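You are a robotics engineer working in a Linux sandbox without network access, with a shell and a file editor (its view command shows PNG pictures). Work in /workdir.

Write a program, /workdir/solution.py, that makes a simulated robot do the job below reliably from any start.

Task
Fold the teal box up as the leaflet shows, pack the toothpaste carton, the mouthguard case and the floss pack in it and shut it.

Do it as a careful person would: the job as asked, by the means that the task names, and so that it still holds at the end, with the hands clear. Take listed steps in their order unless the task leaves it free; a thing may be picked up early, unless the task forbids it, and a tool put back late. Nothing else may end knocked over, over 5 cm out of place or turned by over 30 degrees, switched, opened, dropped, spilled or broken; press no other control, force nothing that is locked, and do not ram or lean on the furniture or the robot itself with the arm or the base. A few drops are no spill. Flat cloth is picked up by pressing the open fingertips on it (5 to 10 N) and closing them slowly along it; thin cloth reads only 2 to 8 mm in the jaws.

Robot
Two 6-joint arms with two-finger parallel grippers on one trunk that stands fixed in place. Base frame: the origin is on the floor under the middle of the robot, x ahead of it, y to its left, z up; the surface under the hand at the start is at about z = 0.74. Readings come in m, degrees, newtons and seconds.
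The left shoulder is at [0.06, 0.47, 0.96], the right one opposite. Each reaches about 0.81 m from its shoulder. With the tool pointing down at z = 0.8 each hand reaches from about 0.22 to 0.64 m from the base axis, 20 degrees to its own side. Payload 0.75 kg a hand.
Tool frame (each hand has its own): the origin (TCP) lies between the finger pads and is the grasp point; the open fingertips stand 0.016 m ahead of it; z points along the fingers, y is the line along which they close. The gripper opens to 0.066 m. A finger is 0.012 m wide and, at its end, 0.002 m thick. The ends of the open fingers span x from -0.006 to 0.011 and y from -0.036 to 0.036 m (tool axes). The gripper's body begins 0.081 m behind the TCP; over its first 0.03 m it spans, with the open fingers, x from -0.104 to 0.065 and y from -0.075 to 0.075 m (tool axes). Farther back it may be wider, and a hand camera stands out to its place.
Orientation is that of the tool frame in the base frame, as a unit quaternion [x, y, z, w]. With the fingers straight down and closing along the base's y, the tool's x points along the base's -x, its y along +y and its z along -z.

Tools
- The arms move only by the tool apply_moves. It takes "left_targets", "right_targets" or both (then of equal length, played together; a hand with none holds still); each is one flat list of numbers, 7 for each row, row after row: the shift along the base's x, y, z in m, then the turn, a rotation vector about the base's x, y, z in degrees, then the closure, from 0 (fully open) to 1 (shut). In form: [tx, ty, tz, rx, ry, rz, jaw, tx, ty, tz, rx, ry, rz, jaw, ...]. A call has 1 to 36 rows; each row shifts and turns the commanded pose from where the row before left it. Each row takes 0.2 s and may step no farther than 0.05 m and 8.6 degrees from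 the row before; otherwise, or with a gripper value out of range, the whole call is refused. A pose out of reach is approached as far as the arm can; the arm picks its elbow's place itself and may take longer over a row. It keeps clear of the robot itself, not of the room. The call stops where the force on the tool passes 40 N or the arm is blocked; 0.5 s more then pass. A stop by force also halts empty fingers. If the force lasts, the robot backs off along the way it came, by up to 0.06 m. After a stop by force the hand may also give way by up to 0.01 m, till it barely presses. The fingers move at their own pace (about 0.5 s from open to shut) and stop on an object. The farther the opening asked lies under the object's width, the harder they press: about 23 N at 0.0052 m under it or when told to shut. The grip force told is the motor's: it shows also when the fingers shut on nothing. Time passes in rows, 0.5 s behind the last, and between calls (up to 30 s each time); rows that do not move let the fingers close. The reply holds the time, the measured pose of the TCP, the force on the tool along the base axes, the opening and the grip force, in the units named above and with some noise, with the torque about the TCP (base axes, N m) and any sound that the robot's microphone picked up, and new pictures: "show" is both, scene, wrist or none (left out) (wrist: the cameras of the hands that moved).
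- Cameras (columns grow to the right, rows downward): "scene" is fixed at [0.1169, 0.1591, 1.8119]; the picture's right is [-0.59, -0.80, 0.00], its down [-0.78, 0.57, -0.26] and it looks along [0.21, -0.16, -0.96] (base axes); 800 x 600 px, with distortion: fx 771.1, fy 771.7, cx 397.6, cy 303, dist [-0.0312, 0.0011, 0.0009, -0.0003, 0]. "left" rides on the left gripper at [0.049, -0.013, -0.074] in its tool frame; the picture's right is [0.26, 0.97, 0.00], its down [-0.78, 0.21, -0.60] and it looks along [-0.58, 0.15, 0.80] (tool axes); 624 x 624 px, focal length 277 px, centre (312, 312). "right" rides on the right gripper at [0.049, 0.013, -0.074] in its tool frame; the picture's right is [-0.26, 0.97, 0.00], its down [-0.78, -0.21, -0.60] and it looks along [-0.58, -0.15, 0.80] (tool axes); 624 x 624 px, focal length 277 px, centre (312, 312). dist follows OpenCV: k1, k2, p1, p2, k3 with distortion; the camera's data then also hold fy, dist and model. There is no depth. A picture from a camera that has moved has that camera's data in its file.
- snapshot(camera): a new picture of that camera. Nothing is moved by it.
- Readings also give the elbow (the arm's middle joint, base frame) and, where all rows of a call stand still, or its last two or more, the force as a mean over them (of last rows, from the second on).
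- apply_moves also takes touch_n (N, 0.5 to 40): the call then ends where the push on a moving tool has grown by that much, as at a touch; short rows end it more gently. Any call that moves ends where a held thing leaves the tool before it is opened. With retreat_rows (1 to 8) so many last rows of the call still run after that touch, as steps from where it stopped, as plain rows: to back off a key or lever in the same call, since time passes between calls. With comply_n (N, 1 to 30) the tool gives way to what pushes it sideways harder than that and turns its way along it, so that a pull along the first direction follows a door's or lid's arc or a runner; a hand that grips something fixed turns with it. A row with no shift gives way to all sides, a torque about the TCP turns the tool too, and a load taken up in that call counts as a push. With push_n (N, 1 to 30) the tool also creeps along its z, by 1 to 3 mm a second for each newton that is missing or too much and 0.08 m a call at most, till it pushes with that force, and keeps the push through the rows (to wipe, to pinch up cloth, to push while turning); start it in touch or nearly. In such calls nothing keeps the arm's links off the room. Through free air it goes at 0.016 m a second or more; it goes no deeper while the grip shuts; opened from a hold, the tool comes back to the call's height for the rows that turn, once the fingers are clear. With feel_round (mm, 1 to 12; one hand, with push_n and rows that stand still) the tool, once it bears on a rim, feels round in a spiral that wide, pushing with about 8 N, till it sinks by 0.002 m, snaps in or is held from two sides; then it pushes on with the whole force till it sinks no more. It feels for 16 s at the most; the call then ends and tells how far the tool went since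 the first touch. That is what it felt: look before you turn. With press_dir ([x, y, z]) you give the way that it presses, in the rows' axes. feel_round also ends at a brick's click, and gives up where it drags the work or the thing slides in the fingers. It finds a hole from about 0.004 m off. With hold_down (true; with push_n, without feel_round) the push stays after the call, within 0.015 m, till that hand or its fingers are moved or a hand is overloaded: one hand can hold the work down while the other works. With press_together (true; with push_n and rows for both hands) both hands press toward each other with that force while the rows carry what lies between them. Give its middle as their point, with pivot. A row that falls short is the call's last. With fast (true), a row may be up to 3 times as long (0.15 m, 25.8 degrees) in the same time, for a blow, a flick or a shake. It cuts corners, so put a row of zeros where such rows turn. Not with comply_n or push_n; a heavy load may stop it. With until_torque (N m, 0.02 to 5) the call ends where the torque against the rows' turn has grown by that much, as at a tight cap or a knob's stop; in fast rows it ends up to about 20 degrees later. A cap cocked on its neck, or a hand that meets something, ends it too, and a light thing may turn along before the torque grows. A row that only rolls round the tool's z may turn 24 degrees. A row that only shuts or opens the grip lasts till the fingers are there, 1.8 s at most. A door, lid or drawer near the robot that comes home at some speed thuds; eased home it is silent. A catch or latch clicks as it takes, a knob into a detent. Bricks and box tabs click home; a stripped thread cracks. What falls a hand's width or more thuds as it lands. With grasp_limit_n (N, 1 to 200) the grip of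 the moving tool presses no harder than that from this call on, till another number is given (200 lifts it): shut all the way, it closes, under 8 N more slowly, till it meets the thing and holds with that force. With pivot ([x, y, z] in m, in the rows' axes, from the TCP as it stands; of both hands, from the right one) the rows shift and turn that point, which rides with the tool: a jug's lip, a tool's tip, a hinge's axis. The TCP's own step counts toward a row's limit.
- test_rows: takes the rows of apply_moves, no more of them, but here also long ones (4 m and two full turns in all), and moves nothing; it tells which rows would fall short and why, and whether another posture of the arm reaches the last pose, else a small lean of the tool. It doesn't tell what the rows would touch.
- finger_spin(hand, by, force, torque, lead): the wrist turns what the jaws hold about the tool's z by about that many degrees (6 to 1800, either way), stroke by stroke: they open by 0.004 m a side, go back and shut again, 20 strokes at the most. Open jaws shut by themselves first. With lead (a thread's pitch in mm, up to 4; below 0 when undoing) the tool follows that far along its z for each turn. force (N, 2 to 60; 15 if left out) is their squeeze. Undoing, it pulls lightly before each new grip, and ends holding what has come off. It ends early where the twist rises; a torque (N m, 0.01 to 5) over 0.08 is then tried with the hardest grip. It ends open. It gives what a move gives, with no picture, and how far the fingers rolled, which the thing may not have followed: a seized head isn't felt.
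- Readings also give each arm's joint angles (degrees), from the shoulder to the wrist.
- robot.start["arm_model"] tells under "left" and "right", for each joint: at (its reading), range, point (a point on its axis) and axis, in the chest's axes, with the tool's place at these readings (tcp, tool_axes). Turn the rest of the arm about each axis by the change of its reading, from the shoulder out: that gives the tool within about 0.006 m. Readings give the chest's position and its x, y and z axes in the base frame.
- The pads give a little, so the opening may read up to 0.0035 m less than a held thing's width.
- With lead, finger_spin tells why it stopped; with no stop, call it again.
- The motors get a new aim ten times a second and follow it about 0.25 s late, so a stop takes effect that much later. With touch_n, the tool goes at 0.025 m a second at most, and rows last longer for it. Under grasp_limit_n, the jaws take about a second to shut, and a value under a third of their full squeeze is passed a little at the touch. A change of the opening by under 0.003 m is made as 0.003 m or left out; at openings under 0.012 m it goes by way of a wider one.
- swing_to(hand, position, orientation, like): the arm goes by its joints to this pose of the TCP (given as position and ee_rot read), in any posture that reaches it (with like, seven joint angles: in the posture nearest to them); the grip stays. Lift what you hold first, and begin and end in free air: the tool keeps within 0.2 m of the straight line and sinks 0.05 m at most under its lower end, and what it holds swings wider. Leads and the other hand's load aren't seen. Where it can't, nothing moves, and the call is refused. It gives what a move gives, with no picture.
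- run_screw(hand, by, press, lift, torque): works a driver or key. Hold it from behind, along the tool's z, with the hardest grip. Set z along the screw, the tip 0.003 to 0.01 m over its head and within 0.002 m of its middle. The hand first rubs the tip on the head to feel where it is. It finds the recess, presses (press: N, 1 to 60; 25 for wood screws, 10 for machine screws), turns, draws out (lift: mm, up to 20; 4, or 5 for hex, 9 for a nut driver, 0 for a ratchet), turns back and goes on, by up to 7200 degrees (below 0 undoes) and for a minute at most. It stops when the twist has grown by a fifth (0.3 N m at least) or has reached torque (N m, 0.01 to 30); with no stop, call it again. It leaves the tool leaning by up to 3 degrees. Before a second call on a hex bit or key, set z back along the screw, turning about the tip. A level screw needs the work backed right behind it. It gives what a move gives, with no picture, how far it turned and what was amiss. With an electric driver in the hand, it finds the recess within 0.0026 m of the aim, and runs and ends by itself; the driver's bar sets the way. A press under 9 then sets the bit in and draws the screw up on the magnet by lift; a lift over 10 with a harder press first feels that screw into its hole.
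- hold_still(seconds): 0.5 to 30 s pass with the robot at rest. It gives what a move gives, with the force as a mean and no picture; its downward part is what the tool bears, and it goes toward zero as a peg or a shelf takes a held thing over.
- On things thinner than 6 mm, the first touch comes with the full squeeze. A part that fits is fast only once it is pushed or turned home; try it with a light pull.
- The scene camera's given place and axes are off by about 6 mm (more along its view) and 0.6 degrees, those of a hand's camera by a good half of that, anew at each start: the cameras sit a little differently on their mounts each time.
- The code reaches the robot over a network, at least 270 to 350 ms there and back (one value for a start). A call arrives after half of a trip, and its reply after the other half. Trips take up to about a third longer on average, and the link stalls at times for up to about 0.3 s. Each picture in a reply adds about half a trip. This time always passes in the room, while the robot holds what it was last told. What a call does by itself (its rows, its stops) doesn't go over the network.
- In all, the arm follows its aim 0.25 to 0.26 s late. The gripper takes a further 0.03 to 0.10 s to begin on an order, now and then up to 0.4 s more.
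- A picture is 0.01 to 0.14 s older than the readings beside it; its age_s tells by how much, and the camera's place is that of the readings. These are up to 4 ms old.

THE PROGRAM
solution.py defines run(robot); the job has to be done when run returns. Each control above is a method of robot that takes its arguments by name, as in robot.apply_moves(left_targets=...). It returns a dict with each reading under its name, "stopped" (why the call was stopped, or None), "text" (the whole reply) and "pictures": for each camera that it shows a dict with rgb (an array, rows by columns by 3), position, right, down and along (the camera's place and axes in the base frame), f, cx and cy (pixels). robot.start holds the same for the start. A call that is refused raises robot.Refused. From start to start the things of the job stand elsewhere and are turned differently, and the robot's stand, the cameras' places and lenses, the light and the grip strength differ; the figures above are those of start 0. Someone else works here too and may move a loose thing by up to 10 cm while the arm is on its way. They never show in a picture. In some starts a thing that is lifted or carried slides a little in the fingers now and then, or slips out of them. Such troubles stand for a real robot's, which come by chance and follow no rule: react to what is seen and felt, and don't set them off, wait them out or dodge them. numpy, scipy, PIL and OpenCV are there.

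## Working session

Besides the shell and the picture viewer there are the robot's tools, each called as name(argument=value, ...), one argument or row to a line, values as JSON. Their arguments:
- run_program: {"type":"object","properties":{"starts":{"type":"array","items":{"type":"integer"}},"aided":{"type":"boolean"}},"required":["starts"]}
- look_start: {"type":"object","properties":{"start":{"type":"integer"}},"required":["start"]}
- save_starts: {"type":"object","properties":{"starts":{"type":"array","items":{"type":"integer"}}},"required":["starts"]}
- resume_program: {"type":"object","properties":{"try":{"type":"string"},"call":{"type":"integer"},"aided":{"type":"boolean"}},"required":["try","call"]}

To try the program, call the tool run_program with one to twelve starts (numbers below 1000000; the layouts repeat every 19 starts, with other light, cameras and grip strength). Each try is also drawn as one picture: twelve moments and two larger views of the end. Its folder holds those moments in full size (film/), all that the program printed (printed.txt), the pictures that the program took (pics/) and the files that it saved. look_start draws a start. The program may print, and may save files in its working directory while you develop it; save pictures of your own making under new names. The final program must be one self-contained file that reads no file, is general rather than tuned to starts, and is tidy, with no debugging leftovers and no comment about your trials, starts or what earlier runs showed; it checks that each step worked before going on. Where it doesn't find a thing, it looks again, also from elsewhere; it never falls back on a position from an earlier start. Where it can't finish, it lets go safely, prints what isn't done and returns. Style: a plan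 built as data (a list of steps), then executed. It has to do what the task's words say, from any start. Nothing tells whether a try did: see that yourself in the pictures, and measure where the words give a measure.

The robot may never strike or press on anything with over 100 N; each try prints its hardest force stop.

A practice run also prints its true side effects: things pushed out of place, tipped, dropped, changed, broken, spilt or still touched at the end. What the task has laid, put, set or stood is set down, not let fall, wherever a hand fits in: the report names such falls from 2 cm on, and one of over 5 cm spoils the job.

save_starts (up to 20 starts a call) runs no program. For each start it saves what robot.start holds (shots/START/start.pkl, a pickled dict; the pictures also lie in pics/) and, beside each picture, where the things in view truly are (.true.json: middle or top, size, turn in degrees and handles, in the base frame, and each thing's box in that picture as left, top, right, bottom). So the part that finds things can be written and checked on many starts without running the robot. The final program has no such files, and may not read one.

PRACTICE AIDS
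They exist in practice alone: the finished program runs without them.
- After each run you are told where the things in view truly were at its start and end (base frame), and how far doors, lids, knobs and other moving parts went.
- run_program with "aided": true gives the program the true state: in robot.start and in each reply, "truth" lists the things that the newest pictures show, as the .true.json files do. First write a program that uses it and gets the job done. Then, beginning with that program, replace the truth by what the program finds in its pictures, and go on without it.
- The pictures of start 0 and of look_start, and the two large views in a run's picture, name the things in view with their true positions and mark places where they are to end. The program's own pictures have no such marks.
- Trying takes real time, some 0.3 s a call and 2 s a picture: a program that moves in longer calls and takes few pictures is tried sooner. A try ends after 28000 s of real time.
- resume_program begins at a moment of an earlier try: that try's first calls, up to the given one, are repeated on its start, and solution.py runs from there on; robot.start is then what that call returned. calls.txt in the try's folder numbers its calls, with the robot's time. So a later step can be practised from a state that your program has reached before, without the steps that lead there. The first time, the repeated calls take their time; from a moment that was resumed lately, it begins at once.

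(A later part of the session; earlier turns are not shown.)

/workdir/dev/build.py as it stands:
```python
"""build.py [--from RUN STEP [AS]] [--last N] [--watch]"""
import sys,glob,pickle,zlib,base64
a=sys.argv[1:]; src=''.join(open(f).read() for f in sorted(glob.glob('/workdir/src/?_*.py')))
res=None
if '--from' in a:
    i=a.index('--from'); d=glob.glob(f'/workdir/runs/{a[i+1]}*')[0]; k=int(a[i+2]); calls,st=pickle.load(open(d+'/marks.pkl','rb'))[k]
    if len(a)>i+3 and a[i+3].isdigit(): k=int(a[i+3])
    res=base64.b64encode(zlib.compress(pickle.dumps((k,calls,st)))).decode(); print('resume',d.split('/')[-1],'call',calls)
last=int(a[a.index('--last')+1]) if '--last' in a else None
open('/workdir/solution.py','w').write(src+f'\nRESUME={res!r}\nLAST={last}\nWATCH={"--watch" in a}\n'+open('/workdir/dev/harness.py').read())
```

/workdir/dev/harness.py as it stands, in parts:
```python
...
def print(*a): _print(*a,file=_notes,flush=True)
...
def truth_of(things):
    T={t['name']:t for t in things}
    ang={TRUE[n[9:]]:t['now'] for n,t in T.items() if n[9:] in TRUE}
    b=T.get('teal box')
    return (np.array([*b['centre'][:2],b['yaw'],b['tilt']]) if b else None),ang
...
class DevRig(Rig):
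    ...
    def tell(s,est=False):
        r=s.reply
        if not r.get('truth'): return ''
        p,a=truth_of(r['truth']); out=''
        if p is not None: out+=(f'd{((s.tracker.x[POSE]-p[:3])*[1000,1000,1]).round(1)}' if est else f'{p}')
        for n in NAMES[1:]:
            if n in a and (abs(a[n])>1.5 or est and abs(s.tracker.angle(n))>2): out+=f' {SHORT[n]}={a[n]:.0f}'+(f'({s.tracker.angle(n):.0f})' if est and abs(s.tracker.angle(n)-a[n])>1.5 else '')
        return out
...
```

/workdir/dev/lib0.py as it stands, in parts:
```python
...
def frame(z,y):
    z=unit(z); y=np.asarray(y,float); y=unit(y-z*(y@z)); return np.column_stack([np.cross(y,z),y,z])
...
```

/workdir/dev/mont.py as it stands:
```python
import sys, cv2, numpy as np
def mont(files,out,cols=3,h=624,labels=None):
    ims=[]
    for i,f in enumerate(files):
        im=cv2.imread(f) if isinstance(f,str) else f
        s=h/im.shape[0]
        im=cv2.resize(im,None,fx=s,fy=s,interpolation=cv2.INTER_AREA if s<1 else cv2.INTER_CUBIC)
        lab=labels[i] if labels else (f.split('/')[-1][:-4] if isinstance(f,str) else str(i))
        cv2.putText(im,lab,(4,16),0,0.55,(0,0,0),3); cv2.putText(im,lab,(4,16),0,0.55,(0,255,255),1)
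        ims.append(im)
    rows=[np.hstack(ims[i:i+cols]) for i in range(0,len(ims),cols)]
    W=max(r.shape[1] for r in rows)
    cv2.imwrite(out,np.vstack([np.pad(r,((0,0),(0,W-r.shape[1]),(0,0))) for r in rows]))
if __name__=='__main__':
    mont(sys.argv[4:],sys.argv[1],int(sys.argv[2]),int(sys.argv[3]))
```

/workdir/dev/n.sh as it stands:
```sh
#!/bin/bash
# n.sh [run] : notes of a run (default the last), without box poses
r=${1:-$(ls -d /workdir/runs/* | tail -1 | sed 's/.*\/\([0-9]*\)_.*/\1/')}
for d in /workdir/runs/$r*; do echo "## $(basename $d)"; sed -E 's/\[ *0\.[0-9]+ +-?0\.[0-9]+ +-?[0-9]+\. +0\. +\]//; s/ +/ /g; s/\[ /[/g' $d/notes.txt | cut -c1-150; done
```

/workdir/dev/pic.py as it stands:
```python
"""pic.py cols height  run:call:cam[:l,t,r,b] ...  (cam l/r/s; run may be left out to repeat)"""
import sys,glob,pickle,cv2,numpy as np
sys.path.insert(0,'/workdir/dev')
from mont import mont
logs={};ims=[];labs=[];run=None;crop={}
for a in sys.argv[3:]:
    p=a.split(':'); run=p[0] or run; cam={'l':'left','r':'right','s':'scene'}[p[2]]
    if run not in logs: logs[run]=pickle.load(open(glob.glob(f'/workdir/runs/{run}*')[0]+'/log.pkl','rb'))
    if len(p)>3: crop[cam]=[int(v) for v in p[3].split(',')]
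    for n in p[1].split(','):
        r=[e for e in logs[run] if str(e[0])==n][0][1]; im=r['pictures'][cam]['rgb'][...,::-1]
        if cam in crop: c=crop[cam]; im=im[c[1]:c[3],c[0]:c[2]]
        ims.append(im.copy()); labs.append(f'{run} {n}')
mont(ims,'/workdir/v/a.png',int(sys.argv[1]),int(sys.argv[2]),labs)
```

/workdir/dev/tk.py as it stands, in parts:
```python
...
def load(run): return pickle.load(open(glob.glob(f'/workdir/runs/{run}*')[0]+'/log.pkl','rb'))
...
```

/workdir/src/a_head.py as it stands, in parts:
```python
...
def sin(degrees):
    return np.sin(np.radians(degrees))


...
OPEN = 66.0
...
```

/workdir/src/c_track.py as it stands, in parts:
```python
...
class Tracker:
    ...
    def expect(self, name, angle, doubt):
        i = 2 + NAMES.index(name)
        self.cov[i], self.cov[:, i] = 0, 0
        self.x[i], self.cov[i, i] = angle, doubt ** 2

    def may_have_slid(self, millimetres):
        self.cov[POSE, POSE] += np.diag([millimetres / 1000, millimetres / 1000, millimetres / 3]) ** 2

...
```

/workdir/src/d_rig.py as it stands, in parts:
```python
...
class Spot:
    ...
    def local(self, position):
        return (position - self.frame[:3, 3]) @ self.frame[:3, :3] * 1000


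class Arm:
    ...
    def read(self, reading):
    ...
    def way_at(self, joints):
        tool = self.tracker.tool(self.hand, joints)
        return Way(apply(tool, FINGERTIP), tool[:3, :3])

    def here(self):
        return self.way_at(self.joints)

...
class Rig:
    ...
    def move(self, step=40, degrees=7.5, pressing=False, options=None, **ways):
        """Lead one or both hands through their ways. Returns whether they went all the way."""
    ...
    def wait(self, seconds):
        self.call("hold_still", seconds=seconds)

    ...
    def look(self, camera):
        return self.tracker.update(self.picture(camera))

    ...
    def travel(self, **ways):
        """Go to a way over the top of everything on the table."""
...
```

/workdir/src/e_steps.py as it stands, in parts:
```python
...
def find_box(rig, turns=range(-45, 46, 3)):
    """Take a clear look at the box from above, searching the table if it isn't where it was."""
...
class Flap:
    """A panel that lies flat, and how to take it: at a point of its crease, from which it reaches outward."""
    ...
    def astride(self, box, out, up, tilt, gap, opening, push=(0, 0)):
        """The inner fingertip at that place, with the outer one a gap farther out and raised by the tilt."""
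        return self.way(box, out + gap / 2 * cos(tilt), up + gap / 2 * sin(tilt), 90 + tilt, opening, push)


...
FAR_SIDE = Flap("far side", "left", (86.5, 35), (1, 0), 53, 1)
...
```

```bash
cd /workdir && cat > src/g_probe.py <<'E'

def probe(rig, flap, press, pinch, drift):
    hand, L = flap.hand, flap.width
    arm, u = rig.arms[hand], np.array([*flap.outward, 0])
    rig.loud = False
    def go(*ways, say=None, **k):
        rig.move(**{hand: list(ways)}, pressing=True, **k)
        if say:
            h = arm.here(); y = flap.closing * h.rotation[:, 1]
            o, i = (box.local(h.position + s * y * arm.width / 2000) for s in (1, -1))
            print(rig.calls, say, f"t {np.degrees(np.arcsin(y[2])):.1f} zo {o[2]:.1f} zi {i[2]:.1f} xi {(i - [*flap.point, 0]) @ u:.1f} w {arm.width:.1f} f {rig.reply[hand + '_finger_force']}", rig.tell())
    wide = L + 13
    low = -np.degrees(5.5 / wide)
    rig.travel(**{hand: flap.astride(rig.box(), -8, 110, low, wide, wide)})
    rig.look(hand)
    rig.move(**{hand: [flap.astride(rig.box(), -8, 30, low, wide, wide)]}, step=20)
    rig.look(hand)
    box = rig.box()
    off = 0
    def at(out, tilt, gap, opening, push):
        return flap.astride(box, out + off, max(3, -gap * sin(tilt)), tilt, gap, opening, (0, -push))
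    def follow():
        return (box.local(arm.here().position) - box.local(arm.way_at(arm.goal).position)) @ u
    for stroke in range(3):
        go(at(-8, low, wide, wide, 0), at(-8, low, wide, wide, 4), at(-17, low, wide, wide, 4), step=6, say="touch")
        off += follow() - 4
        grip = -np.degrees(2.0 / wide)
        go(at(-13, grip, wide, wide, 4), at(-13, grip, wide, wide, press), say="press")
        go(at(-13, grip, wide, L - 7, press), options={"grasp_limit_n": pinch}, say="pinch")
        w = arm.width + 1
        off += follow()
        i = -13 + (wide - w) / 2
        for t, p in ((12, press), (24, press), (45, 10)):
            go(at(i - drift * min(t, 24) / 24, t, w, L - 7, p), say="tilt")
            if rig.reply[hand + "_finger_force"] < 2: break
        else:
            break
        off += follow() + i - drift - (L - w)
        go(at(-3, t, L, wide, 4), at(-8, 10, wide, wide, 2))
    rig.wait(2)
    off += follow() + i - drift - (L - w)
    go(at(-3, t, L, wide, 4), at(-3, 0, L, L + 5, 8), say="back")
    go(at(-1.5, 0, 40, 40, 10), say="40")
    for g in (30, 20, 10, 0):
        go(at(-1.5, 0, g, g, 10), options={"grasp_limit_n": 200}, say=g)
    go(at(-1.5, 45, 0, 0, 6), say="over")
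    rig.wait(2)
    go(at(-1.5, 0, 0, 0, 3), *[at(-12, 0, 35, 35, 0)] * 2)
    rig.move(**{hand: [flap.astride(box, off - 12, 100, 0, 35, 35)]})
    rig.tracker.x[:2] += box.frame[:2, :3] @ u * off / 1000
    rig.tracker.may_have_slid(15)
    rig.tracker.expect(flap.name, 70, 15)
    find_box(rig)
PLAN = PLAN[:1] + [(probe, FAR_SIDE, 18, 8, 3), (probe, Flap("far wing", "left", (82.2, 217), (1, 0), 45.2, 1), 18, 8, 3)]
E
python3 dev/build.py --watch
```

```text
(no output)
```

run_program(
  starts=[0,1,12],
  aided=true,
)

```text
start 0: the program ran to its end; ended at 165 s after 70 calls; force stops 1, the hardest at 40 N; side effects: none; picture: runs/025_start0/film.png
truly, at the start (base frame, m): teal box middle [0.332, 0.114, 0.741], turned -10.0 degrees; toothpaste carton middle [0.253, -0.136, 0.753], turned -16.0 degrees; teal box inside top [0.332, 0.116, 0.743], turned -10.0 degrees; mouthguard case middle [0.487, -0.256, 0.752], turned 124.0 degrees; floss pack middle [0.434, -0.159, 0.75], turned -126.0 degrees; teal box back wall middle [0.35, 0.216, 0.741], turned to -0.0 degrees (shut 90.0, open 0.0); teal box front wall middle [0.313, 0.013, 0.741], turned to -0.0 degrees (shut 90.0, open 0.0); teal box left side middle [0.22, 0.134, 0.741], turned to -0.0 degrees (shut 90.0, open 0.0); teal box right side middle [0.443, 0.094, 0.741], turned to -0.0 degrees (shut 90.0, open 0.0); teal box wall top middle [0.308, -0.017, 0.741], turned to -0.0 degrees (shut 90.0, open 0.0); teal box left back ear middle [0.239, 0.235, 0.741], turned to 0.0 degrees (shut 90.0, open 0.0); teal box right back ear middle [0.461, 0.195, 0.741], turned to 0.0 degrees (shut 90.0, open 0.0); teal box left front ear middle [0.202, 0.034, 0.741], turned to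 -0.0 degrees (shut 90.0, open 0.0); teal box right front ear middle [0.425, -0.007, 0.741], turned to -0.0 degrees (shut 90.0, open 0.0); teal box inner wall middle [0.303, -0.046, 0.741], turned to -0.0 degrees (shut 90.0, open 0.0); teal box lid middle [0.367, 0.313, 0.741], turned to 0.0 degrees (shut 90.0, open 0.0)
truly, at the end (base frame, m): teal box middle [0.293, 0.122, 0.742], turned -4.0 degrees; toothpaste carton middle [0.253, -0.136, 0.753], turned -16.0 degrees; teal box inside top [0.293, 0.124, 0.743], turned -4.0 degrees; mouthguard case middle [0.487, -0.256, 0.752], turned 124.0 degrees; floss pack middle [0.434, -0.159, 0.75], turned -126.0 degrees; teal box lid flap middle [0.316, 0.416, 0.742], turned to 0.1 degrees (shut 90.0, open 0.0); new sieve middle [0.3, -0.7, 0.766], turned -90.0 degrees; teal box left lid wing middle [0.207, 0.334, 0.742], turned to 0.3 degrees (shut 90.0, open 0.0); teal box lid middle [0.308, 0.323, 0.741], turned to -0.0 degrees (shut 90.0, open 0.0); teal box right lid wing middle [0.41, 0.318, 0.742], turned to 0.0 degrees (shut 90.0, open 0.0); teal box back wall middle [0.301, 0.225, 0.741], turned to 0.0 degrees (shut 90.0, open 0.0); teal box left back ear middle [0.188, 0.233, 0.742], turned to 0.9 degrees (shut 90.0, open 0.0); teal box right back ear middle [0.396, 0.217, 0.767], turned to -0.9 degrees (shut 90.0, open 0.0)
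truly, parts that move: teal box back wall turns from 90 (shut) to 0 (open) degrees: -0 at the start, -0 to 1 on the way, 0 at the end; teal box front wall turns from 90 (shut) to 0 (open) degrees: -0 at the start, -0.1 to 0.1 on the way, -0 at the end; teal box left side turns from 90 (shut) to 0 (open) degrees: -0 at the start, -0 to 0.6 on the way, 0.6 at the end; teal box right side turns from 90 (shut) to 0 (open) degrees: -0 at the start, -0 to 127.2 on the way, 71.6 at the end; teal box wall top turns from 90 (shut) to 0 (open) degrees: -0 at the start, -0 to -0 on the way, 0 at the end; teal box left back ear turns from 90 (shut) to 0 (open) degrees: 0 at the start, 0 to 1 on the way, 0.9 at the end; teal box right back ear turns from 90 (shut) to 0 (open) degrees: 0 at the start, -0.9 to 0 on the way, -0.9 at the end; teal box left front ear turns from 90 (shut) to 0 (open) degrees: -0 at the start, -0 to -0 on the way, -0 at the end

start 1: the program ran to its end; ended at 168 s after 72 calls; force stops 0; side effects: none; picture: runs/025_start1/film.png
truly, at the start (base frame, m): teal box middle [0.346, 0.132, 0.741], turned -2.0 degrees; toothpaste carton middle [0.464, -0.172, 0.753], turned -1.0 degrees; teal box inside top [0.346, 0.134, 0.743], turned -2.0 degrees; mouthguard case middle [0.338, -0.139, 0.752], turned -31.0 degrees; floss pack middle [0.526, -0.018, 0.75], turned 177.0 degrees; teal box back wall middle [0.35, 0.235, 0.741], turned to -0.0 degrees (shut 90.0, open 0.0); teal box inner wall middle [0.341, -0.031, 0.741], turned to -0.0 degrees (shut 90.0, open 0.0); teal box wall top middle [0.342, -0.001, 0.741], turned to -0.0 degrees (shut 90.0, open 0.0); teal box right back ear middle [0.463, 0.23, 0.741], turned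 to 0.0 degrees (shut 90.0, open 0.0); teal box right side middle [0.459, 0.128, 0.741], turned to -0.0 degrees (shut 90.0, open 0.0); teal box front wall middle [0.343, 0.029, 0.741], turned to -0.0 degrees (shut 90.0, open 0.0); teal box lid middle [0.353, 0.333, 0.741], turned to 0.0 degrees (shut 90.0, open 0.0); teal box left back ear middle [0.237, 0.238, 0.741], turned to 0.0 degrees (shut 90.0, open 0.0); teal box left side middle [0.233, 0.136, 0.741], turned to -0.0 degrees (shut 90.0, open 0.0); teal box right lid wing middle [0.456, 0.333, 0.741], turned to 0.0 degrees (shut 90.0, open 0.0); teal box left front ear middle [0.23, 0.033, 0.741], turned to -0.0 degrees (shut 90.0, open 0.0)
truly, at the end (base frame, m): teal box middle [0.316, 0.134, 0.742], turned 2.0 degrees; toothpaste carton middle [0.464, -0.172, 0.753], turned -1.0 degrees; teal box inside top [0.316, 0.136, 0.743], turned 2.0 degrees; mouthguard case middle [0.338, -0.139, 0.752], turned -31.0 degrees; floss pack middle [0.526, -0.018, 0.75], turned 177.0 degrees; teal box lid flap middle [0.306, 0.429, 0.742], turned to 0.1 degrees (shut 90.0, open 0.0); new sieve middle [0.25, -0.65, 0.766], turned -90.0 degrees; teal box lid middle [0.309, 0.335, 0.742], turned to 0.0 degrees (shut 90.0, open 0.0); teal box left lid wing middle [0.207, 0.335, 0.742], turned to 0.1 degrees (shut 90.0, open 0.0); teal box right lid wing middle [0.411, 0.342, 0.741], turned to -0.0 degrees (shut 90.0, open 0.0); teal box back wall middle [0.313, 0.237, 0.742], turned to -0.0 degrees (shut 90.0, open 0.0); teal box right back ear middle [0.407, 0.24, 0.767], turned to 0.0 degrees (shut 90.0, open 0.0); teal box left back ear middle [0.2, 0.233, 0.742], turned to 0.1 degrees (shut 90.0, open 0.0)
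truly, parts that move: teal box back wall turns from 90 (shut) to 0 (open) degrees: -0 at the start, -0 to -0 on the way, -0 at the end; teal box inner wall turns from 90 (shut) to 0 (open) degrees: -0 at the start, -0 to -0 on the way, 0 at the end; teal box wall top turns from 90 (shut) to 0 (open) degrees: -0 at the start, -0 to -0 on the way, 0 at the end; teal box right back ear turns from 90 (shut) to 0 (open) degrees: 0 at the start, 0 to 0 on the way, 0 at the end; teal box right side turns from 90 (shut) to 0 (open) degrees: -0 at the start, -0 to 128.6 on the way, 71.3 at the end; teal box front wall turns from 90 (shut) to 0 (open) degrees: -0 at the start, -0 to 0.2 on the way, 0 at the end; teal box lid turns from 90 (shut) to 0 (open) degrees: 0 at the start, 0 to 0 on the way, 0 at the end; teal box left back ear turns from 90 (shut) to 0 (open) degrees: 0 at the start, 0 to 0.1 on the way, 0.1 at the end

start 12: the program ran to its end; ended at 139 s after 69 calls; force stops 0; side effects: none; picture: runs/025_start12/film.png
truly, at the start (base frame, m): teal box middle [0.291, 0.146, 0.741], turned -8.0 degrees; toothpaste carton middle [0.318, -0.112, 0.753], turned -42.0 degrees; teal box inside top [0.291, 0.147, 0.743], turned -8.0 degrees; mouthguard case middle [0.308, -0.273, 0.752], turned 175.0 degrees; floss pack middle [0.458, -0.119, 0.75], turned 171.0 degrees; teal box right side middle [0.403, 0.131, 0.741], turned to -0.0 degrees (shut 90.0, open 0.0); teal box front wall middle [0.277, 0.043, 0.741], turned to -0.0 degrees (shut 90.0, open 0.0); teal box right front ear middle [0.39, 0.029, 0.741], turned to -0.0 degrees (shut 90.0, open 0.0); teal box wall top middle [0.273, 0.014, 0.741], turned to -0.0 degrees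 (shut 90.0, open 0.0); teal box back wall middle [0.305, 0.248, 0.741], turned to -0.0 degrees (shut 90.0, open 0.0); teal box inner wall middle [0.27, -0.015, 0.741], turned to -0.0 degrees (shut 90.0, open 0.0); teal box right back ear middle [0.417, 0.232, 0.741], turned to 0.0 degrees (shut 90.0, open 0.0); teal box left side middle [0.179, 0.161, 0.741], turned to -0.0 degrees (shut 90.0, open 0.0); teal box left back ear middle [0.193, 0.262, 0.741], turned to 0.0 degrees (shut 90.0, open 0.0); teal box lid middle [0.318, 0.345, 0.741], turned to 0.0 degrees (shut 90.0, open 0.0); teal box right lid wing middle [0.42, 0.335, 0.741], turned to 0.0 degrees (shut 90.0, open 0.0)
truly, at the end (base frame, m): teal box middle [0.193, 0.183, 0.742], turned -8.0 degrees; toothpaste carton middle [0.318, -0.112, 0.753], turned -42.0 degrees; teal box inside top [0.193, 0.185, 0.743], turned -8.0 degrees; mouthguard case middle [0.308, -0.273, 0.752], turned 175.0 degrees; floss pack middle [0.458, -0.119, 0.75], turned 171.0 degrees; teal box lid flap middle [0.237, 0.475, 0.742], turned to 0.1 degrees (shut 90.0, open 0.0); new sieve middle [0.25, -0.65, 0.766], turned -90.0 degrees; teal box lid middle [0.223, 0.382, 0.741], turned to 0.0 degrees (shut 90.0, open 0.0); teal box right lid wing middle [0.324, 0.371, 0.742], turned to 2.5 degrees (shut 90.0, open 0.0); teal box back wall middle [0.208, 0.286, 0.742], turned to -0.0 degrees (shut 90.0, open 0.0); teal box right back ear middle [0.32, 0.268, 0.743], turned to 0.2 degrees (shut 90.0, open 0.0)
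truly, parts that move: teal box right side turns from 90 (shut) to 0 (open) degrees: -0 at the start, -0.1 to 17.7 on the way, 3.6 at the end; teal box front wall turns from 90 (shut) to 0 (open) degrees: -0 at the start, -0 to 0.1 on the way, 0 at the end; teal box right front ear turns from 90 (shut) to 0 (open) degrees: -0 at the start, -0 to 0.1 on the way, 0.1 at the end; teal box wall top turns from 90 (shut) to 0 (open) degrees: -0 at the start, -0 to -0 on the way, 0 at the end; teal box back wall turns from 90 (shut) to 0 (open) degrees: -0 at the start, -0.1 to 0.1 on the way, -0 at the end; teal box inner wall turns from 90 (shut) to 0 (open) degrees: -0 at the start, -0 to -0 on the way, -0 at the end; teal box right back ear turns from 90 (shut) to 0 (open) degrees: 0 at the start, 0 to 0.2 on the way, 0.2 at the end; teal box left side turns from 90 (shut) to 0 (open) degrees: -0 at the start, -0 to -0 on the way, -0 at the end
```

```bash
cd /workdir && dev/n.sh 025 | grep -v "see left"
```

```text
## 025_start0
== 0 get_ready call 0 t=0.0
 3 see scene 1.00 d[5.5 13.7 -0.7]
== 1 probe call 3 t=None
8 touch t -4.5 zo -0.5 zi 4.7 xi -14.3 w 66.0 f 0.0 
9 press t -1.8 zo 0.6 zi 2.6 xi -14.4 w 65.7 f 0.1 
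10 pinch t -1.8 zo 0.7 zi 2.7 xi -14.7 w 65.4 f 6.5 
11 tilt t 11.9 zo 14.6 zi 2.9 xi -14.6 w 57.3 f 0.1 
13 touch t -4.5 zo -0.2 zi 5.0 xi -22.1 w 66.0 f 1.2 
14 press t -1.9 zo 0.5 zi 2.7 xi -22.4 w 65.7 f 0.0 fs=2
15 pinch t -1.6 zo 0.9 zi 2.7 xi -22.6 w 65.4 f 6.6 fs=2
16 tilt t 12.3 zo 16.7 zi 2.9 xi -23.4 w 64.4 f 6.7 fs=20
17 tilt t 24.3 zo 29.0 zi 3.2 xi -24.3 w 62.8 f 6.3 fs=35
18 tilt t 44.1 zo 35.0 zi 3.9 xi -22.9 w 44.6 f 0.1 fs=13
20 touch t -4.5 zo -0.4 zi 4.8 xi -32.1 w 66.0 f 0.1 fs=13
21 press t -1.8 zo 0.6 zi 2.6 xi -32.4 w 66.0 f 0.1 fs=14
22 pinch t -1.6 zo 0.8 zi 2.7 xi -32.4 w 65.8 f 6.3 fs=14
23 tilt t 12.0 zo 16.4 zi 3.0 xi -32.6 w 63.9 f 6.2 fs=32
24 tilt t 24.0 zo 27.9 zi 3.5 xi -33.1 w 60.2 f 5.4 fs=48
25 tilt t 44.7 zo 38.3 zi 4.6 xi -30.1 w 47.9 f 3.7 fs=60
27 back t 0.2 zo 2.8 zi 2.6 xi -29.5 w 57.0 f 0.1 fs=29
28 40 t -0.3 zo 2.5 zi 2.7 xi -28.8 w 44.2 f 6.1 fs=29
29 STOP stopped in row 1 (left hand): the held thing left the tool; the commanded pose is now the measured one
29 30 t -0.1 zo 5.5 zi 5.5 xi -25.3 w 28.7 f 5.0 fs=51
30 20 t -0.1 zo 2.6 zi 2.6 xi -25.0 w 20.6 f 4.2 fs=64
31 STOP stopped in row 1 (left hand): the held thing left the tool; the commanded pose is now the measured one
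31 10 t 0.1 zo 2.6 zi 2.6 xi -23.5 w 9.7 f 3.2 fs=77
33 STOP stopped in row 7 (left hand): the force on the tool passed its limit at 40 N (the readings are from after the stop); the commanded pose is now
33 over t 45.7 zo 8.7 zi 5.0 xi -21.0 w 5.2 f 9.5 [0.313 0.122 -11. 1. ] fs=126
 38 see scene 1.00 d[7.9 10.5 -0.8]
== 2 probe call 38 t=None
43 touch t -5.2 zo 1.7 zi 7.1 xi -14.0 w 59.0 f 1.2 fs=72
44 press t -2.2 zo 1.9 zi 4.1 xi -12.9 w 57.5 f 0.1 fs=72
45 pinch t -1.9 zo 2.0 zi 3.9 xi -12.9 w 57.1 f 6.4 fs=72
46 tilt t 11.1 zo 12.9 zi 4.3 xi -11.7 w 44.4 f 1.7 fs=72
48 touch t -5.1 zo 1.8 zi 7.0 xi -19.9 w 58.3 f 1.1 fs=72
49 press t -2.1 zo 1.7 zi 3.8 xi -19.2 w 57.6 f 0.1 fs=72
50 pinch t -2.0 zo 1.8 zi 3.8 xi -19.2 w 56.6 f 6.4 fs=72
51 tilt t 11.1 zo 12.8 zi 4.2 xi -18.9 w 44.7 f 1.9 fs=72
53 touch t -5.1 zo 1.7 zi 6.9 xi -25.6 w 58.4 f 1.3 fs=72
54 press t -2.2 zo 1.7 zi 3.9 xi -24.1 w 56.8 f 0.1 fs=72
55 pinch t -2.1 zo 1.8 zi 3.9 xi -24.1 w 56.4 f 6.9 fs=72
56 tilt t 11.3 zo 12.8 zi 4.6 xi -22.6 w 42.2 f 0.8 fs=72
59 back t 0.5 zo 4.6 zi 4.2 xi -25.9 w 49.9 f 0.1 fs=72
60 40 t 0.6 zo 4.5 zi 4.1 xi -20.9 w 42.2 f 1.8 fs=72
61 30 t 0.7 zo 4.6 zi 4.2 xi -18.7 w 28.9 f 0.1 fs=72
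62 20 t 0.7 zo 4.4 zi 4.2 xi -19.4 w 19.7 f 0.2 fs=72
63 10 t 0.8 zo 4.4 zi 4.3 xi -17.7 w 9.0 f 0.0 fs=72
65 REACH row 4 (row 4: the arm can't take that pose from this posture; short by 0.009 m and 7.0 degrees)
65 over t 24.0 zo 4.5 zi 4.5 xi -20.0 w 0.0 f 17.9 fs=72
67 REACH row 1 (row 1: the arm can't take that pose from this posture; short by 0.004 m and 6.0 degrees)
 70 see scene 0.99 d[6.7 10.7 -1. ] fw=0(37)
== 3 END call 70 [0.3 0.133 -5.041]
## 025_start1
== 0 get_ready call 0 t=0.0
 3 see scene 0.99 d[-1.4 1.4 -0.3]
== 1 probe call 3 t=None
8 touch t -4.5 zo -0.1 zi 5.1 xi -11.7 w 66.0 f 0.1 
9 press t -2.1 zo 0.0 zi 2.4 xi -11.5 w 66.0 f 0.0 
10 pinch t -2.2 zo -0.0 zi 2.4 xi -11.6 w 64.2 f 9.6 
11 tilt t 11.3 zo 15.1 zi 2.7 xi -11.7 w 63.4 f 6.9 fs=17
12 tilt t 23.4 zo 21.5 zi 3.1 xi -9.9 w 46.4 f 0.1 fs=5
14 touch t -4.6 zo -0.3 zi 5.0 xi -18.2 w 66.0 f 0.0 fs=5
15 press t -2.1 zo -0.2 zi 2.1 xi -18.4 w 66.0 f 0.0 fs=5
16 pinch t -2.0 zo -0.2 zi 2.1 xi -18.4 w 65.1 f 8.0 fs=5
17 tilt t 11.6 zo 15.5 zi 2.6 xi -18.5 w 64.0 f 9.5 fs=22
18 tilt t 24.0 zo 28.1 zi 3.1 xi -17.8 w 61.4 f 5.9 fs=37
19 tilt t 44.4 zo 36.1 zi 3.6 xi -15.9 w 46.6 f 0.1 fs=21
21 touch t -4.6 zo -0.4 zi 4.9 xi -21.6 w 66.0 f 1.5 fs=21
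22 press t -2.1 zo -0.2 zi 2.3 xi -21.1 w 65.6 f 0.1 fs=21
23 pinch t -2.3 zo 0.0 zi 2.5 xi -20.7 w 60.1 f 7.6 fs=21
24 tilt t 11.7 zo 14.5 zi 2.7 xi -21.0 w 57.9 f 6.0 fs=39
25 tilt t 23.9 zo 25.2 zi 3.0 xi -20.5 w 54.6 f 4.6 fs=55
26 tilt t 44.7 zo 36.2 zi 3.6 xi -17.5 w 46.4 f 1.7 fs=71
29 back t 0.3 zo 3.0 zi 2.7 xi -22.0 w 58.3 f 0.1 fs=36
30 40 t -0.2 zo 2.4 zi 2.5 xi -20.7 w 42.9 f 3.4 fs=38
31 30 t 0.0 zo 2.6 zi 2.5 xi -16.8 w 29.0 f 2.1 fs=53
32 20 t -0.1 zo 2.4 zi 2.4 xi -16.0 w 19.4 f 0.6 fs=66
33 10 t -0.2 zo 2.4 zi 2.4 xi -15.6 w 8.8 f 1.2 fs=77
35 over t 45.3 zo 10.1 zi 2.8 xi -19.5 w 10.3 f 32.1 fs=120
 40 see scene 1.00 d[-2.8 1.5 -0.5]
== 2 probe call 40 t=None
45 touch t -4.5 zo 1.1 zi 5.7 xi -12.5 w 58.3 f 1.1 fs=72
46 press t -1.9 zo 1.4 zi 3.3 xi -12.3 w 57.6 f 0.1 fs=72
47 pinch t -1.7 zo 1.5 zi 3.1 xi -12.3 w 56.5 f 6.4 fs=72
48 tilt t 11.6 zo 11.5 zi 3.7 xi -9.6 w 38.5 f 0.4 fs=72
50 touch t -4.9 zo 1.0 zi 5.9 xi -20.8 w 58.3 f 1.2 fs=72
51 press t -1.7 zo 1.4 zi 3.1 xi -20.4 w 58.1 f 0.5 fs=72
52 pinch t -1.6 zo 1.5 zi 3.1 xi -20.4 w 57.2 f 7.5 fs=72
53 tilt t 11.9 zo 12.8 zi 3.5 xi -19.9 w 45.3 f 0.7 fs=72
55 touch t -4.9 zo 1.3 zi 6.3 xi -28.3 w 58.3 f 0.9 fs=72
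56 press t -1.7 zo 1.4 zi 3.1 xi -28.1 w 57.9 f 0.0 fs=72
57 pinch t -1.7 zo 1.5 zi 3.2 xi -28.1 w 57.2 f 7.1 fs=72
58 tilt t 11.7 zo 12.7 zi 3.9 xi -26.8 w 43.3 f 0.1 fs=72
61 back t 0.8 zo 4.2 zi 3.4 xi -29.8 w 51.7 f 0.1 fs=72
62 40 t 0.4 zo 3.7 zi 3.3 xi -29.6 w 49.3 f 6.9 fs=72
63 30 t 0.5 zo 3.7 zi 3.5 xi -23.3 w 29.5 f 0.0 fs=71
64 20 t 1.0 zo 4.0 zi 3.6 xi -22.0 w 18.9 f 0.1 fs=71
65 10 t 0.7 zo 3.7 zi 3.6 xi -22.8 w 9.2 f 0.0 fs=71
67 over t 45.2 zo 3.1 zi 3.1 xi -25.9 w 0.0 f 23.9 fs=71
 72 see scene 0.99 d[-2.2 1.8 -0.4] fw=-0(52)
== 3 END call 72 [0.314 0.136 1.569]
## 025_start12
== 0 get_ready call 0 t=0.0
 3 see scene 0.99 d[-2.2 7.2 0.1]
== 1 probe call 3 t=None
8 touch t -4.5 zo -0.4 zi 4.7 xi -14.9 w 66.0 f 0.2 
9 press t -1.4 zo 1.1 zi 2.6 xi -14.8 w 65.8 f 0.1 
10 pinch t -1.4 zo 1.0 zi 2.7 xi -15.0 w 65.5 f 7.1 
11 tilt t 11.5 zo 12.9 zi 2.5 xi -14.1 w 52.5 f 0.1 
13 touch t -4.1 zo -0.5 zi 4.3 xi -24.3 w 66.0 f 0.3 
14 press t -1.7 zo 0.4 zi 2.3 xi -24.5 w 65.8 f 0.1 
15 pinch t -1.7 zo 0.5 zi 2.4 xi -24.7 w 65.5 f 7.7 
16 tilt t 12.1 zo 16.1 zi 2.6 xi -25.1 w 64.7 f 4.6 fs=18
17 tilt t 23.4 zo 21.3 zi 2.9 xi -24.2 w 46.5 f 0.0 fs=4
19 touch t -4.3 zo 2.3 zi 7.3 xi -34.3 w 66.0 f 0.0 
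20 press t -1.4 zo 1.9 zi 3.5 xi -34.4 w 66.0 f 0.0 
21 pinch t -1.3 zo 2.1 zi 3.1 xi -24.0 w 47.6 f 1.5 
22 tilt t 12.0 zo 13.1 zi 3.3 xi -24.1 w 47.3 f 1.0 fs=12
25 back t 0.4 zo 2.8 zi 2.4 xi -47.8 w 59.3 f 0.2 fs=3
26 40 t 0.1 zo 2.4 zi 2.3 xi -48.4 w 48.4 f 8.3 fs=2
27 30 t 0.4 zo 2.5 zi 2.3 xi -41.9 w 29.9 f 0.1 
28 20 t 0.4 zo 2.3 zi 2.1 xi -41.6 w 19.2 f 0.0 
29 10 t 0.3 zo 2.1 zi 2.1 xi -41.9 w 10.4 f 0.5 
31 over t 44.9 zo 3.0 zi 3.0 xi -42.6 w 0.0 f 19.0 
 36 see scene 0.66 d[2.8 3.5 -0.9]
 36 see scene 0.67 d[7.1 3.4 -0.8]
== 2 probe call 36 t=None
41 touch t -4.8 zo 2.2 zi 7.1 xi -13.1 w 58.5 f 1.0 fs=3
42 press t -1.9 zo 2.2 zi 4.1 xi -12.8 w 57.7 f 0.0 fs=3
43 pinch t -1.9 zo 2.4 zi 4.2 xi -12.6 w 56.7 f 5.9 fs=3
44 tilt t 11.8 zo 15.5 zi 4.8 xi -12.5 w 52.5 f 0.1 fs=3
46 touch t -4.9 zo 2.2 zi 7.1 xi -17.0 w 58.2 f 1.3 fs=3
47 press t -1.7 zo 2.2 zi 4.0 xi -16.9 w 57.7 f 0.0 fs=3
48 pinch t -1.9 zo 2.1 zi 4.0 xi -16.9 w 57.2 f 7.1 fs=4
49 tilt t 11.7 zo 16.0 zi 4.6 xi -17.2 w 56.4 f 5.3 fs=4 fw=18
50 tilt t 22.7 zo 20.1 zi 4.3 xi -19.0 w 40.8 f 0.1 fs=4 fw=3
51 REACH row 3 (row 3: the arm can't take that pose from this posture; short by 0.005 m and 3.0 degrees)
52 REACH row 1 (row 1: the arm can't take that pose from this posture; short by 0.008 m and 5.0 degrees)
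52 touch t 20.9 zo 24.5 zi 3.9 xi -16.5 w 58.0 f 0.1 fs=4 fw=3
53 REACH row 1 (row 1: the arm can't take that pose from this posture; short by 0.008 m and 4.0 degrees)
53 press t 20.6 zo 24.1 zi 3.8 xi -16.0 w 57.7 f 0.2 fs=4 fw=3
54 REACH row 1 (row 1: the arm can't take that pose from this posture; short by 0.007 m and 4.0 degrees)
54 pinch t 19.7 zo 17.6 zi 4.0 xi -10.1 w 40.3 f 0.1 fs=4 fw=3
55 tilt t 13.2 zo 13.4 zi 5.3 xi -11.7 w 35.1 f 0.1 fs=4 fw=3
58 back t 1.1 zo 5.1 zi 4.2 xi -24.4 w 49.1 f 0.0 fs=4
59 40 t 1.0 zo 5.0 zi 4.2 xi -22.7 w 44.7 f 4.9 fs=4
60 30 t 0.6 zo 5.1 zi 4.8 xi -22.7 w 30.9 f 2.8 fs=4
61 20 t 0.6 zo 4.8 zi 4.5 xi -22.8 w 20.8 f 2.3 fs=4
62 10 t 0.6 zo 4.5 zi 4.4 xi -23.1 w 10.9 f 3.1 fs=4
64 REACH row 4 (row 4: the arm can't take that pose from this posture; short by 0.017 m and 4.0 degrees)
64 over t 16.0 zo 4.5 zi 4.5 xi -25.2 w 0.0 f 22.5 fs=4 fw=2
66 REACH row 1 (row 1: the arm can't take that pose from this posture; short by 0.0 m and 6.0 degrees)
 69 see scene 0.97 d[6.6 4.1 -1.1] fw=2(29)
== 3 END call 69 [0.2 0.187 -9.08 ]
```

```bash
cd /workdir && python3 dev/pic.py 3 400 025_start1:33,34,35:l 025_start0:31,32,33:l && python3 - <<'E'
import pickle
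for run,ns in(('025_start1',(33,34,35,36,37)),('025_start0',(31,32,33,34))):
  L=pickle.load(open(f'/workdir/runs/{run}/log.pkl','rb'))
  for n,r,b in L[1:]:
    if n in ns: print(n,r['left_contact_force'],r['left_moment'],r['left_grip_width'],r['left_finger_force'],[(t['name'][9:],t['now']) for t in r.get('truth') or [] if 'now' in t and abs(t['now'])>0.5])
E
```

```text
Traceback (most recent call last):
  File "/workdir/dev/pic.py", line 11, in <module>
    r=[e for e in logs[run] if str(e[0])==n][0][1]; im=r['pictures'][cam]['rgb'][...,::-1]
                                                       ~~~~~~~~~~~~~^^^^^
KeyError: 'left'
```

View /workdir/v/a.png

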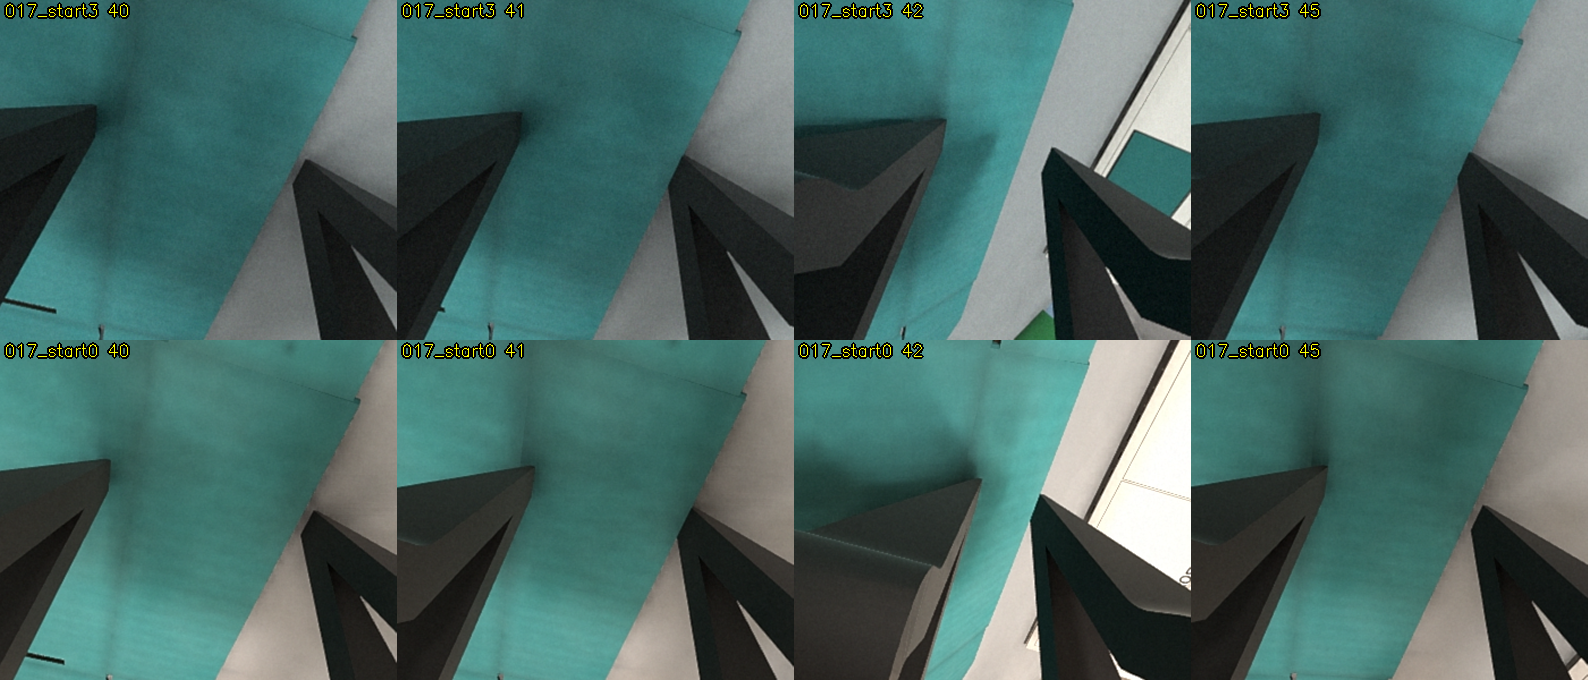

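```bash
cd /workdir && python3 - <<'E'
import pickle
for run,ns in(('025_start1',(33,34,35,36,37)),('025_start0',(31,32,33,34))):
  L=pickle.load(open(f'/workdir/runs/{run}/log.pkl','rb'))
  for n,r,b in L[1:]:
    if n in ns: print(n,list(r['pictures']),r['left_contact_force'],r['left_moment'],r['left_grip_width'],r['left_finger_force'],[(t['name'][9:],t['now']) for t in r.get('truth') or [] if 'now' in t and abs(t['now'])>0.5])
E
python3 dev/pic.py 3 420 025_start1:33,35:l 025_start0:33:l
```

```text
33 ['left'] [15.9, -9.9, 6.2] [0.24, 0.49, -0.01] 0.0088 1.2 [('right side', 77.3)]
34 ['left'] [16.2, -10.2, 5.2] [0.42, 0.32, -0.01] 0.0024 15.1 [('right side', 88.1)]
35 ['left'] [5.2, 1.5, 18.6] [-0.4, 2.15, -0.77] 0.0103 32.1 [('right side', 119.6)]
36 [] [1.4, -2.2, 15.6] [0.41, 0.44, 0.38] 0.0031 8.4 [('right side', 128.6)]
37 ['left'] [-12.6, 10.9, 3.7] [-0.17, -0.38, -0.05] 0.0348 0.2 [('right side', 71.8)]
31 ['left'] [1.7, -1.4, 1.9] [-0.03, 0.26, 0.07] 0.0097 3.2 [('right side', 76.8)]
32 ['left'] [13.8, -12.9, 10.9] [0.27, 0.22, -0.14] 0.0032 8.7 [('right side', 84.4)]
33 ['left'] [-1.6, 0.4, 1.5] [0.27, 0.26, -0.11] 0.0052 9.5 [('right side', 126.3), ('back wall', 0.8), ('left back ear', 0.7)]
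34 [] [-2.1, 0.7, -0.1] [0.21, 0.22, -0.07] 0.0043 5.5 [('right side', 127.2), ('right back ear', -0.9), ('back wall', 1.0), ('left back ear', 1.0)]Traceback (most recent call last):
  File "/workdir/dev/pic.py", line 11, in <module>
    r=[e for e in logs[run] if str(e[0])==n][0][1]; im=r['pictures'][cam]['rgb'][...,::-1]
                                                       ~~~~~~~~~~~~~^^^^^
KeyError: 'left'
```

View /workdir/v/a.png

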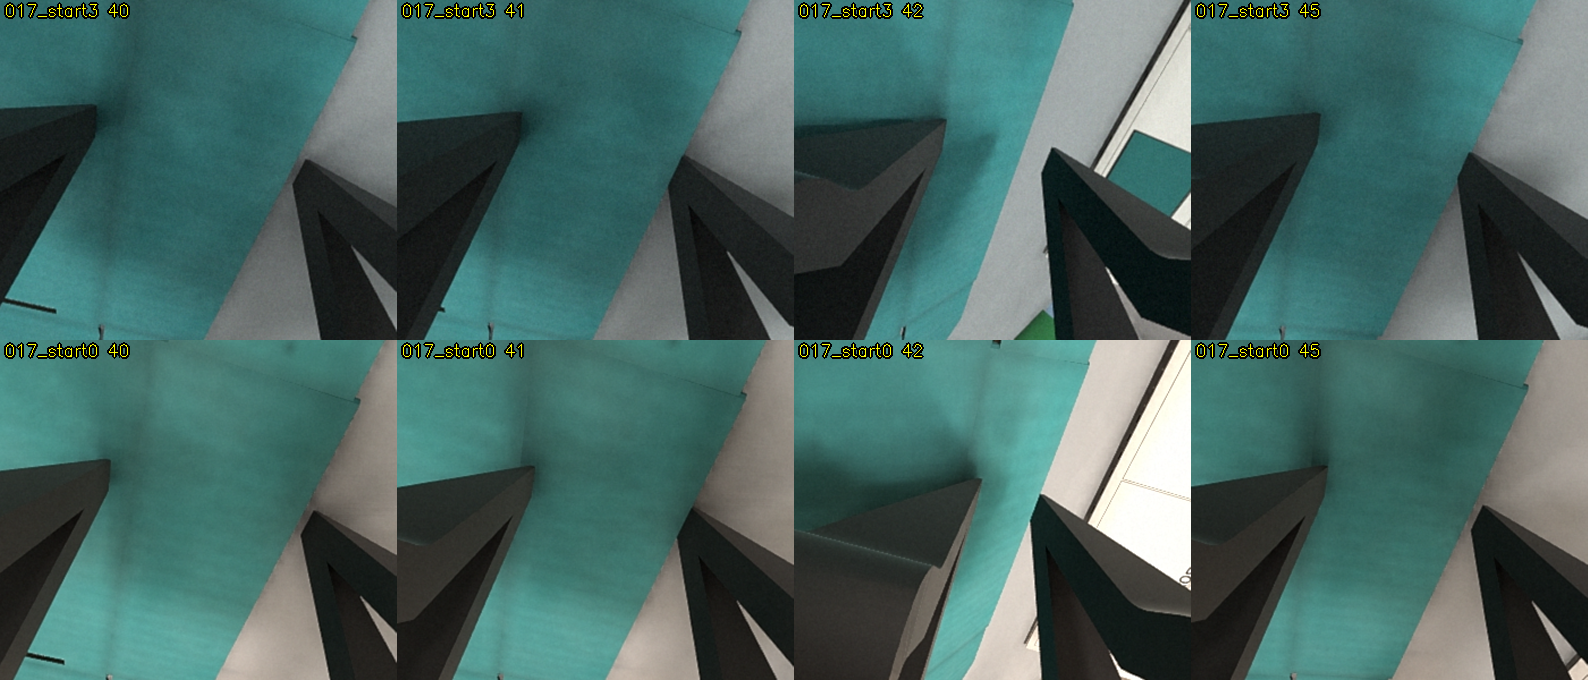

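```bash
cd /workdir && sed -i "s#glob.glob(f'/workdir/runs/{run}\*')\[0\]#sorted(glob.glob(f'/workdir/runs/{run}*'))[0]#; s#^logs={}#import os\nif os.path.exists('/workdir/v/a.png'): os.remove('/workdir/v/a.png')\nlogs={}#" dev/pic.py && sed -i "s#d=glob.glob(f'/workdir/runs/{a\[i+1\]}\*')\[0\]#d=sorted(glob.glob(f'/workdir/runs/{a[i+1]}*'))[0]#" dev/build.py && python3 - <<'E'
s=open('src/g_probe.py').read()
a=s.index('    for stroke in range(3):'); b=s.index('PLAN =')
s=s[:a]+'''    go(at(-8, low, wide, wide, 0), at(-8, low, wide, wide, 4), at(-17, low, wide, wide, 4), step=6, say="touch")
    off += follow() - 4
    grip = -np.degrees(2.1 / wide)
    go(at(-13, grip, wide, wide, 4), at(-13, grip, wide, wide, press), say="press")
    for pinch in (10, 13, 16, 19):
        go(at(-13, grip, wide, L - 7, press), options={"grasp_limit_n": pinch}, say=f"pinch{pinch}")
        if arm.width < wide - 4: break
    w = arm.width + 1.5
    off += follow()
    i = -13 + (wide - w) / 2
    for t, p in ((8, press), (14, press), (20, press), (27, press), (35, 14), (45, 10)):
        go(at(i - drift * min(t, 24) / 24, t, w, L - 7, p), say="tilt")
        if rig.reply[hand + "_finger_force"] < 2: break
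    go(at(i, t, L, wide, 4), at(-8, 10, wide, wide, 2))
    rig.move(**{hand: [flap.astride(box, off - 12, 100, 0, 35, OPEN)]})
    rig.tracker.may_have_slid(15)
    rig.tracker.expect(flap.name, truth_of(rig.reply["truth"] or [])[1].get(flap.name, 10), 10)
    find_box(rig)
'''+s[b:].replace('18, 8, 3','20, 8, 3')
open('src/g_probe.py','w').write(s)
E
python3 dev/build.py --watch
```

```text
(no output)
```

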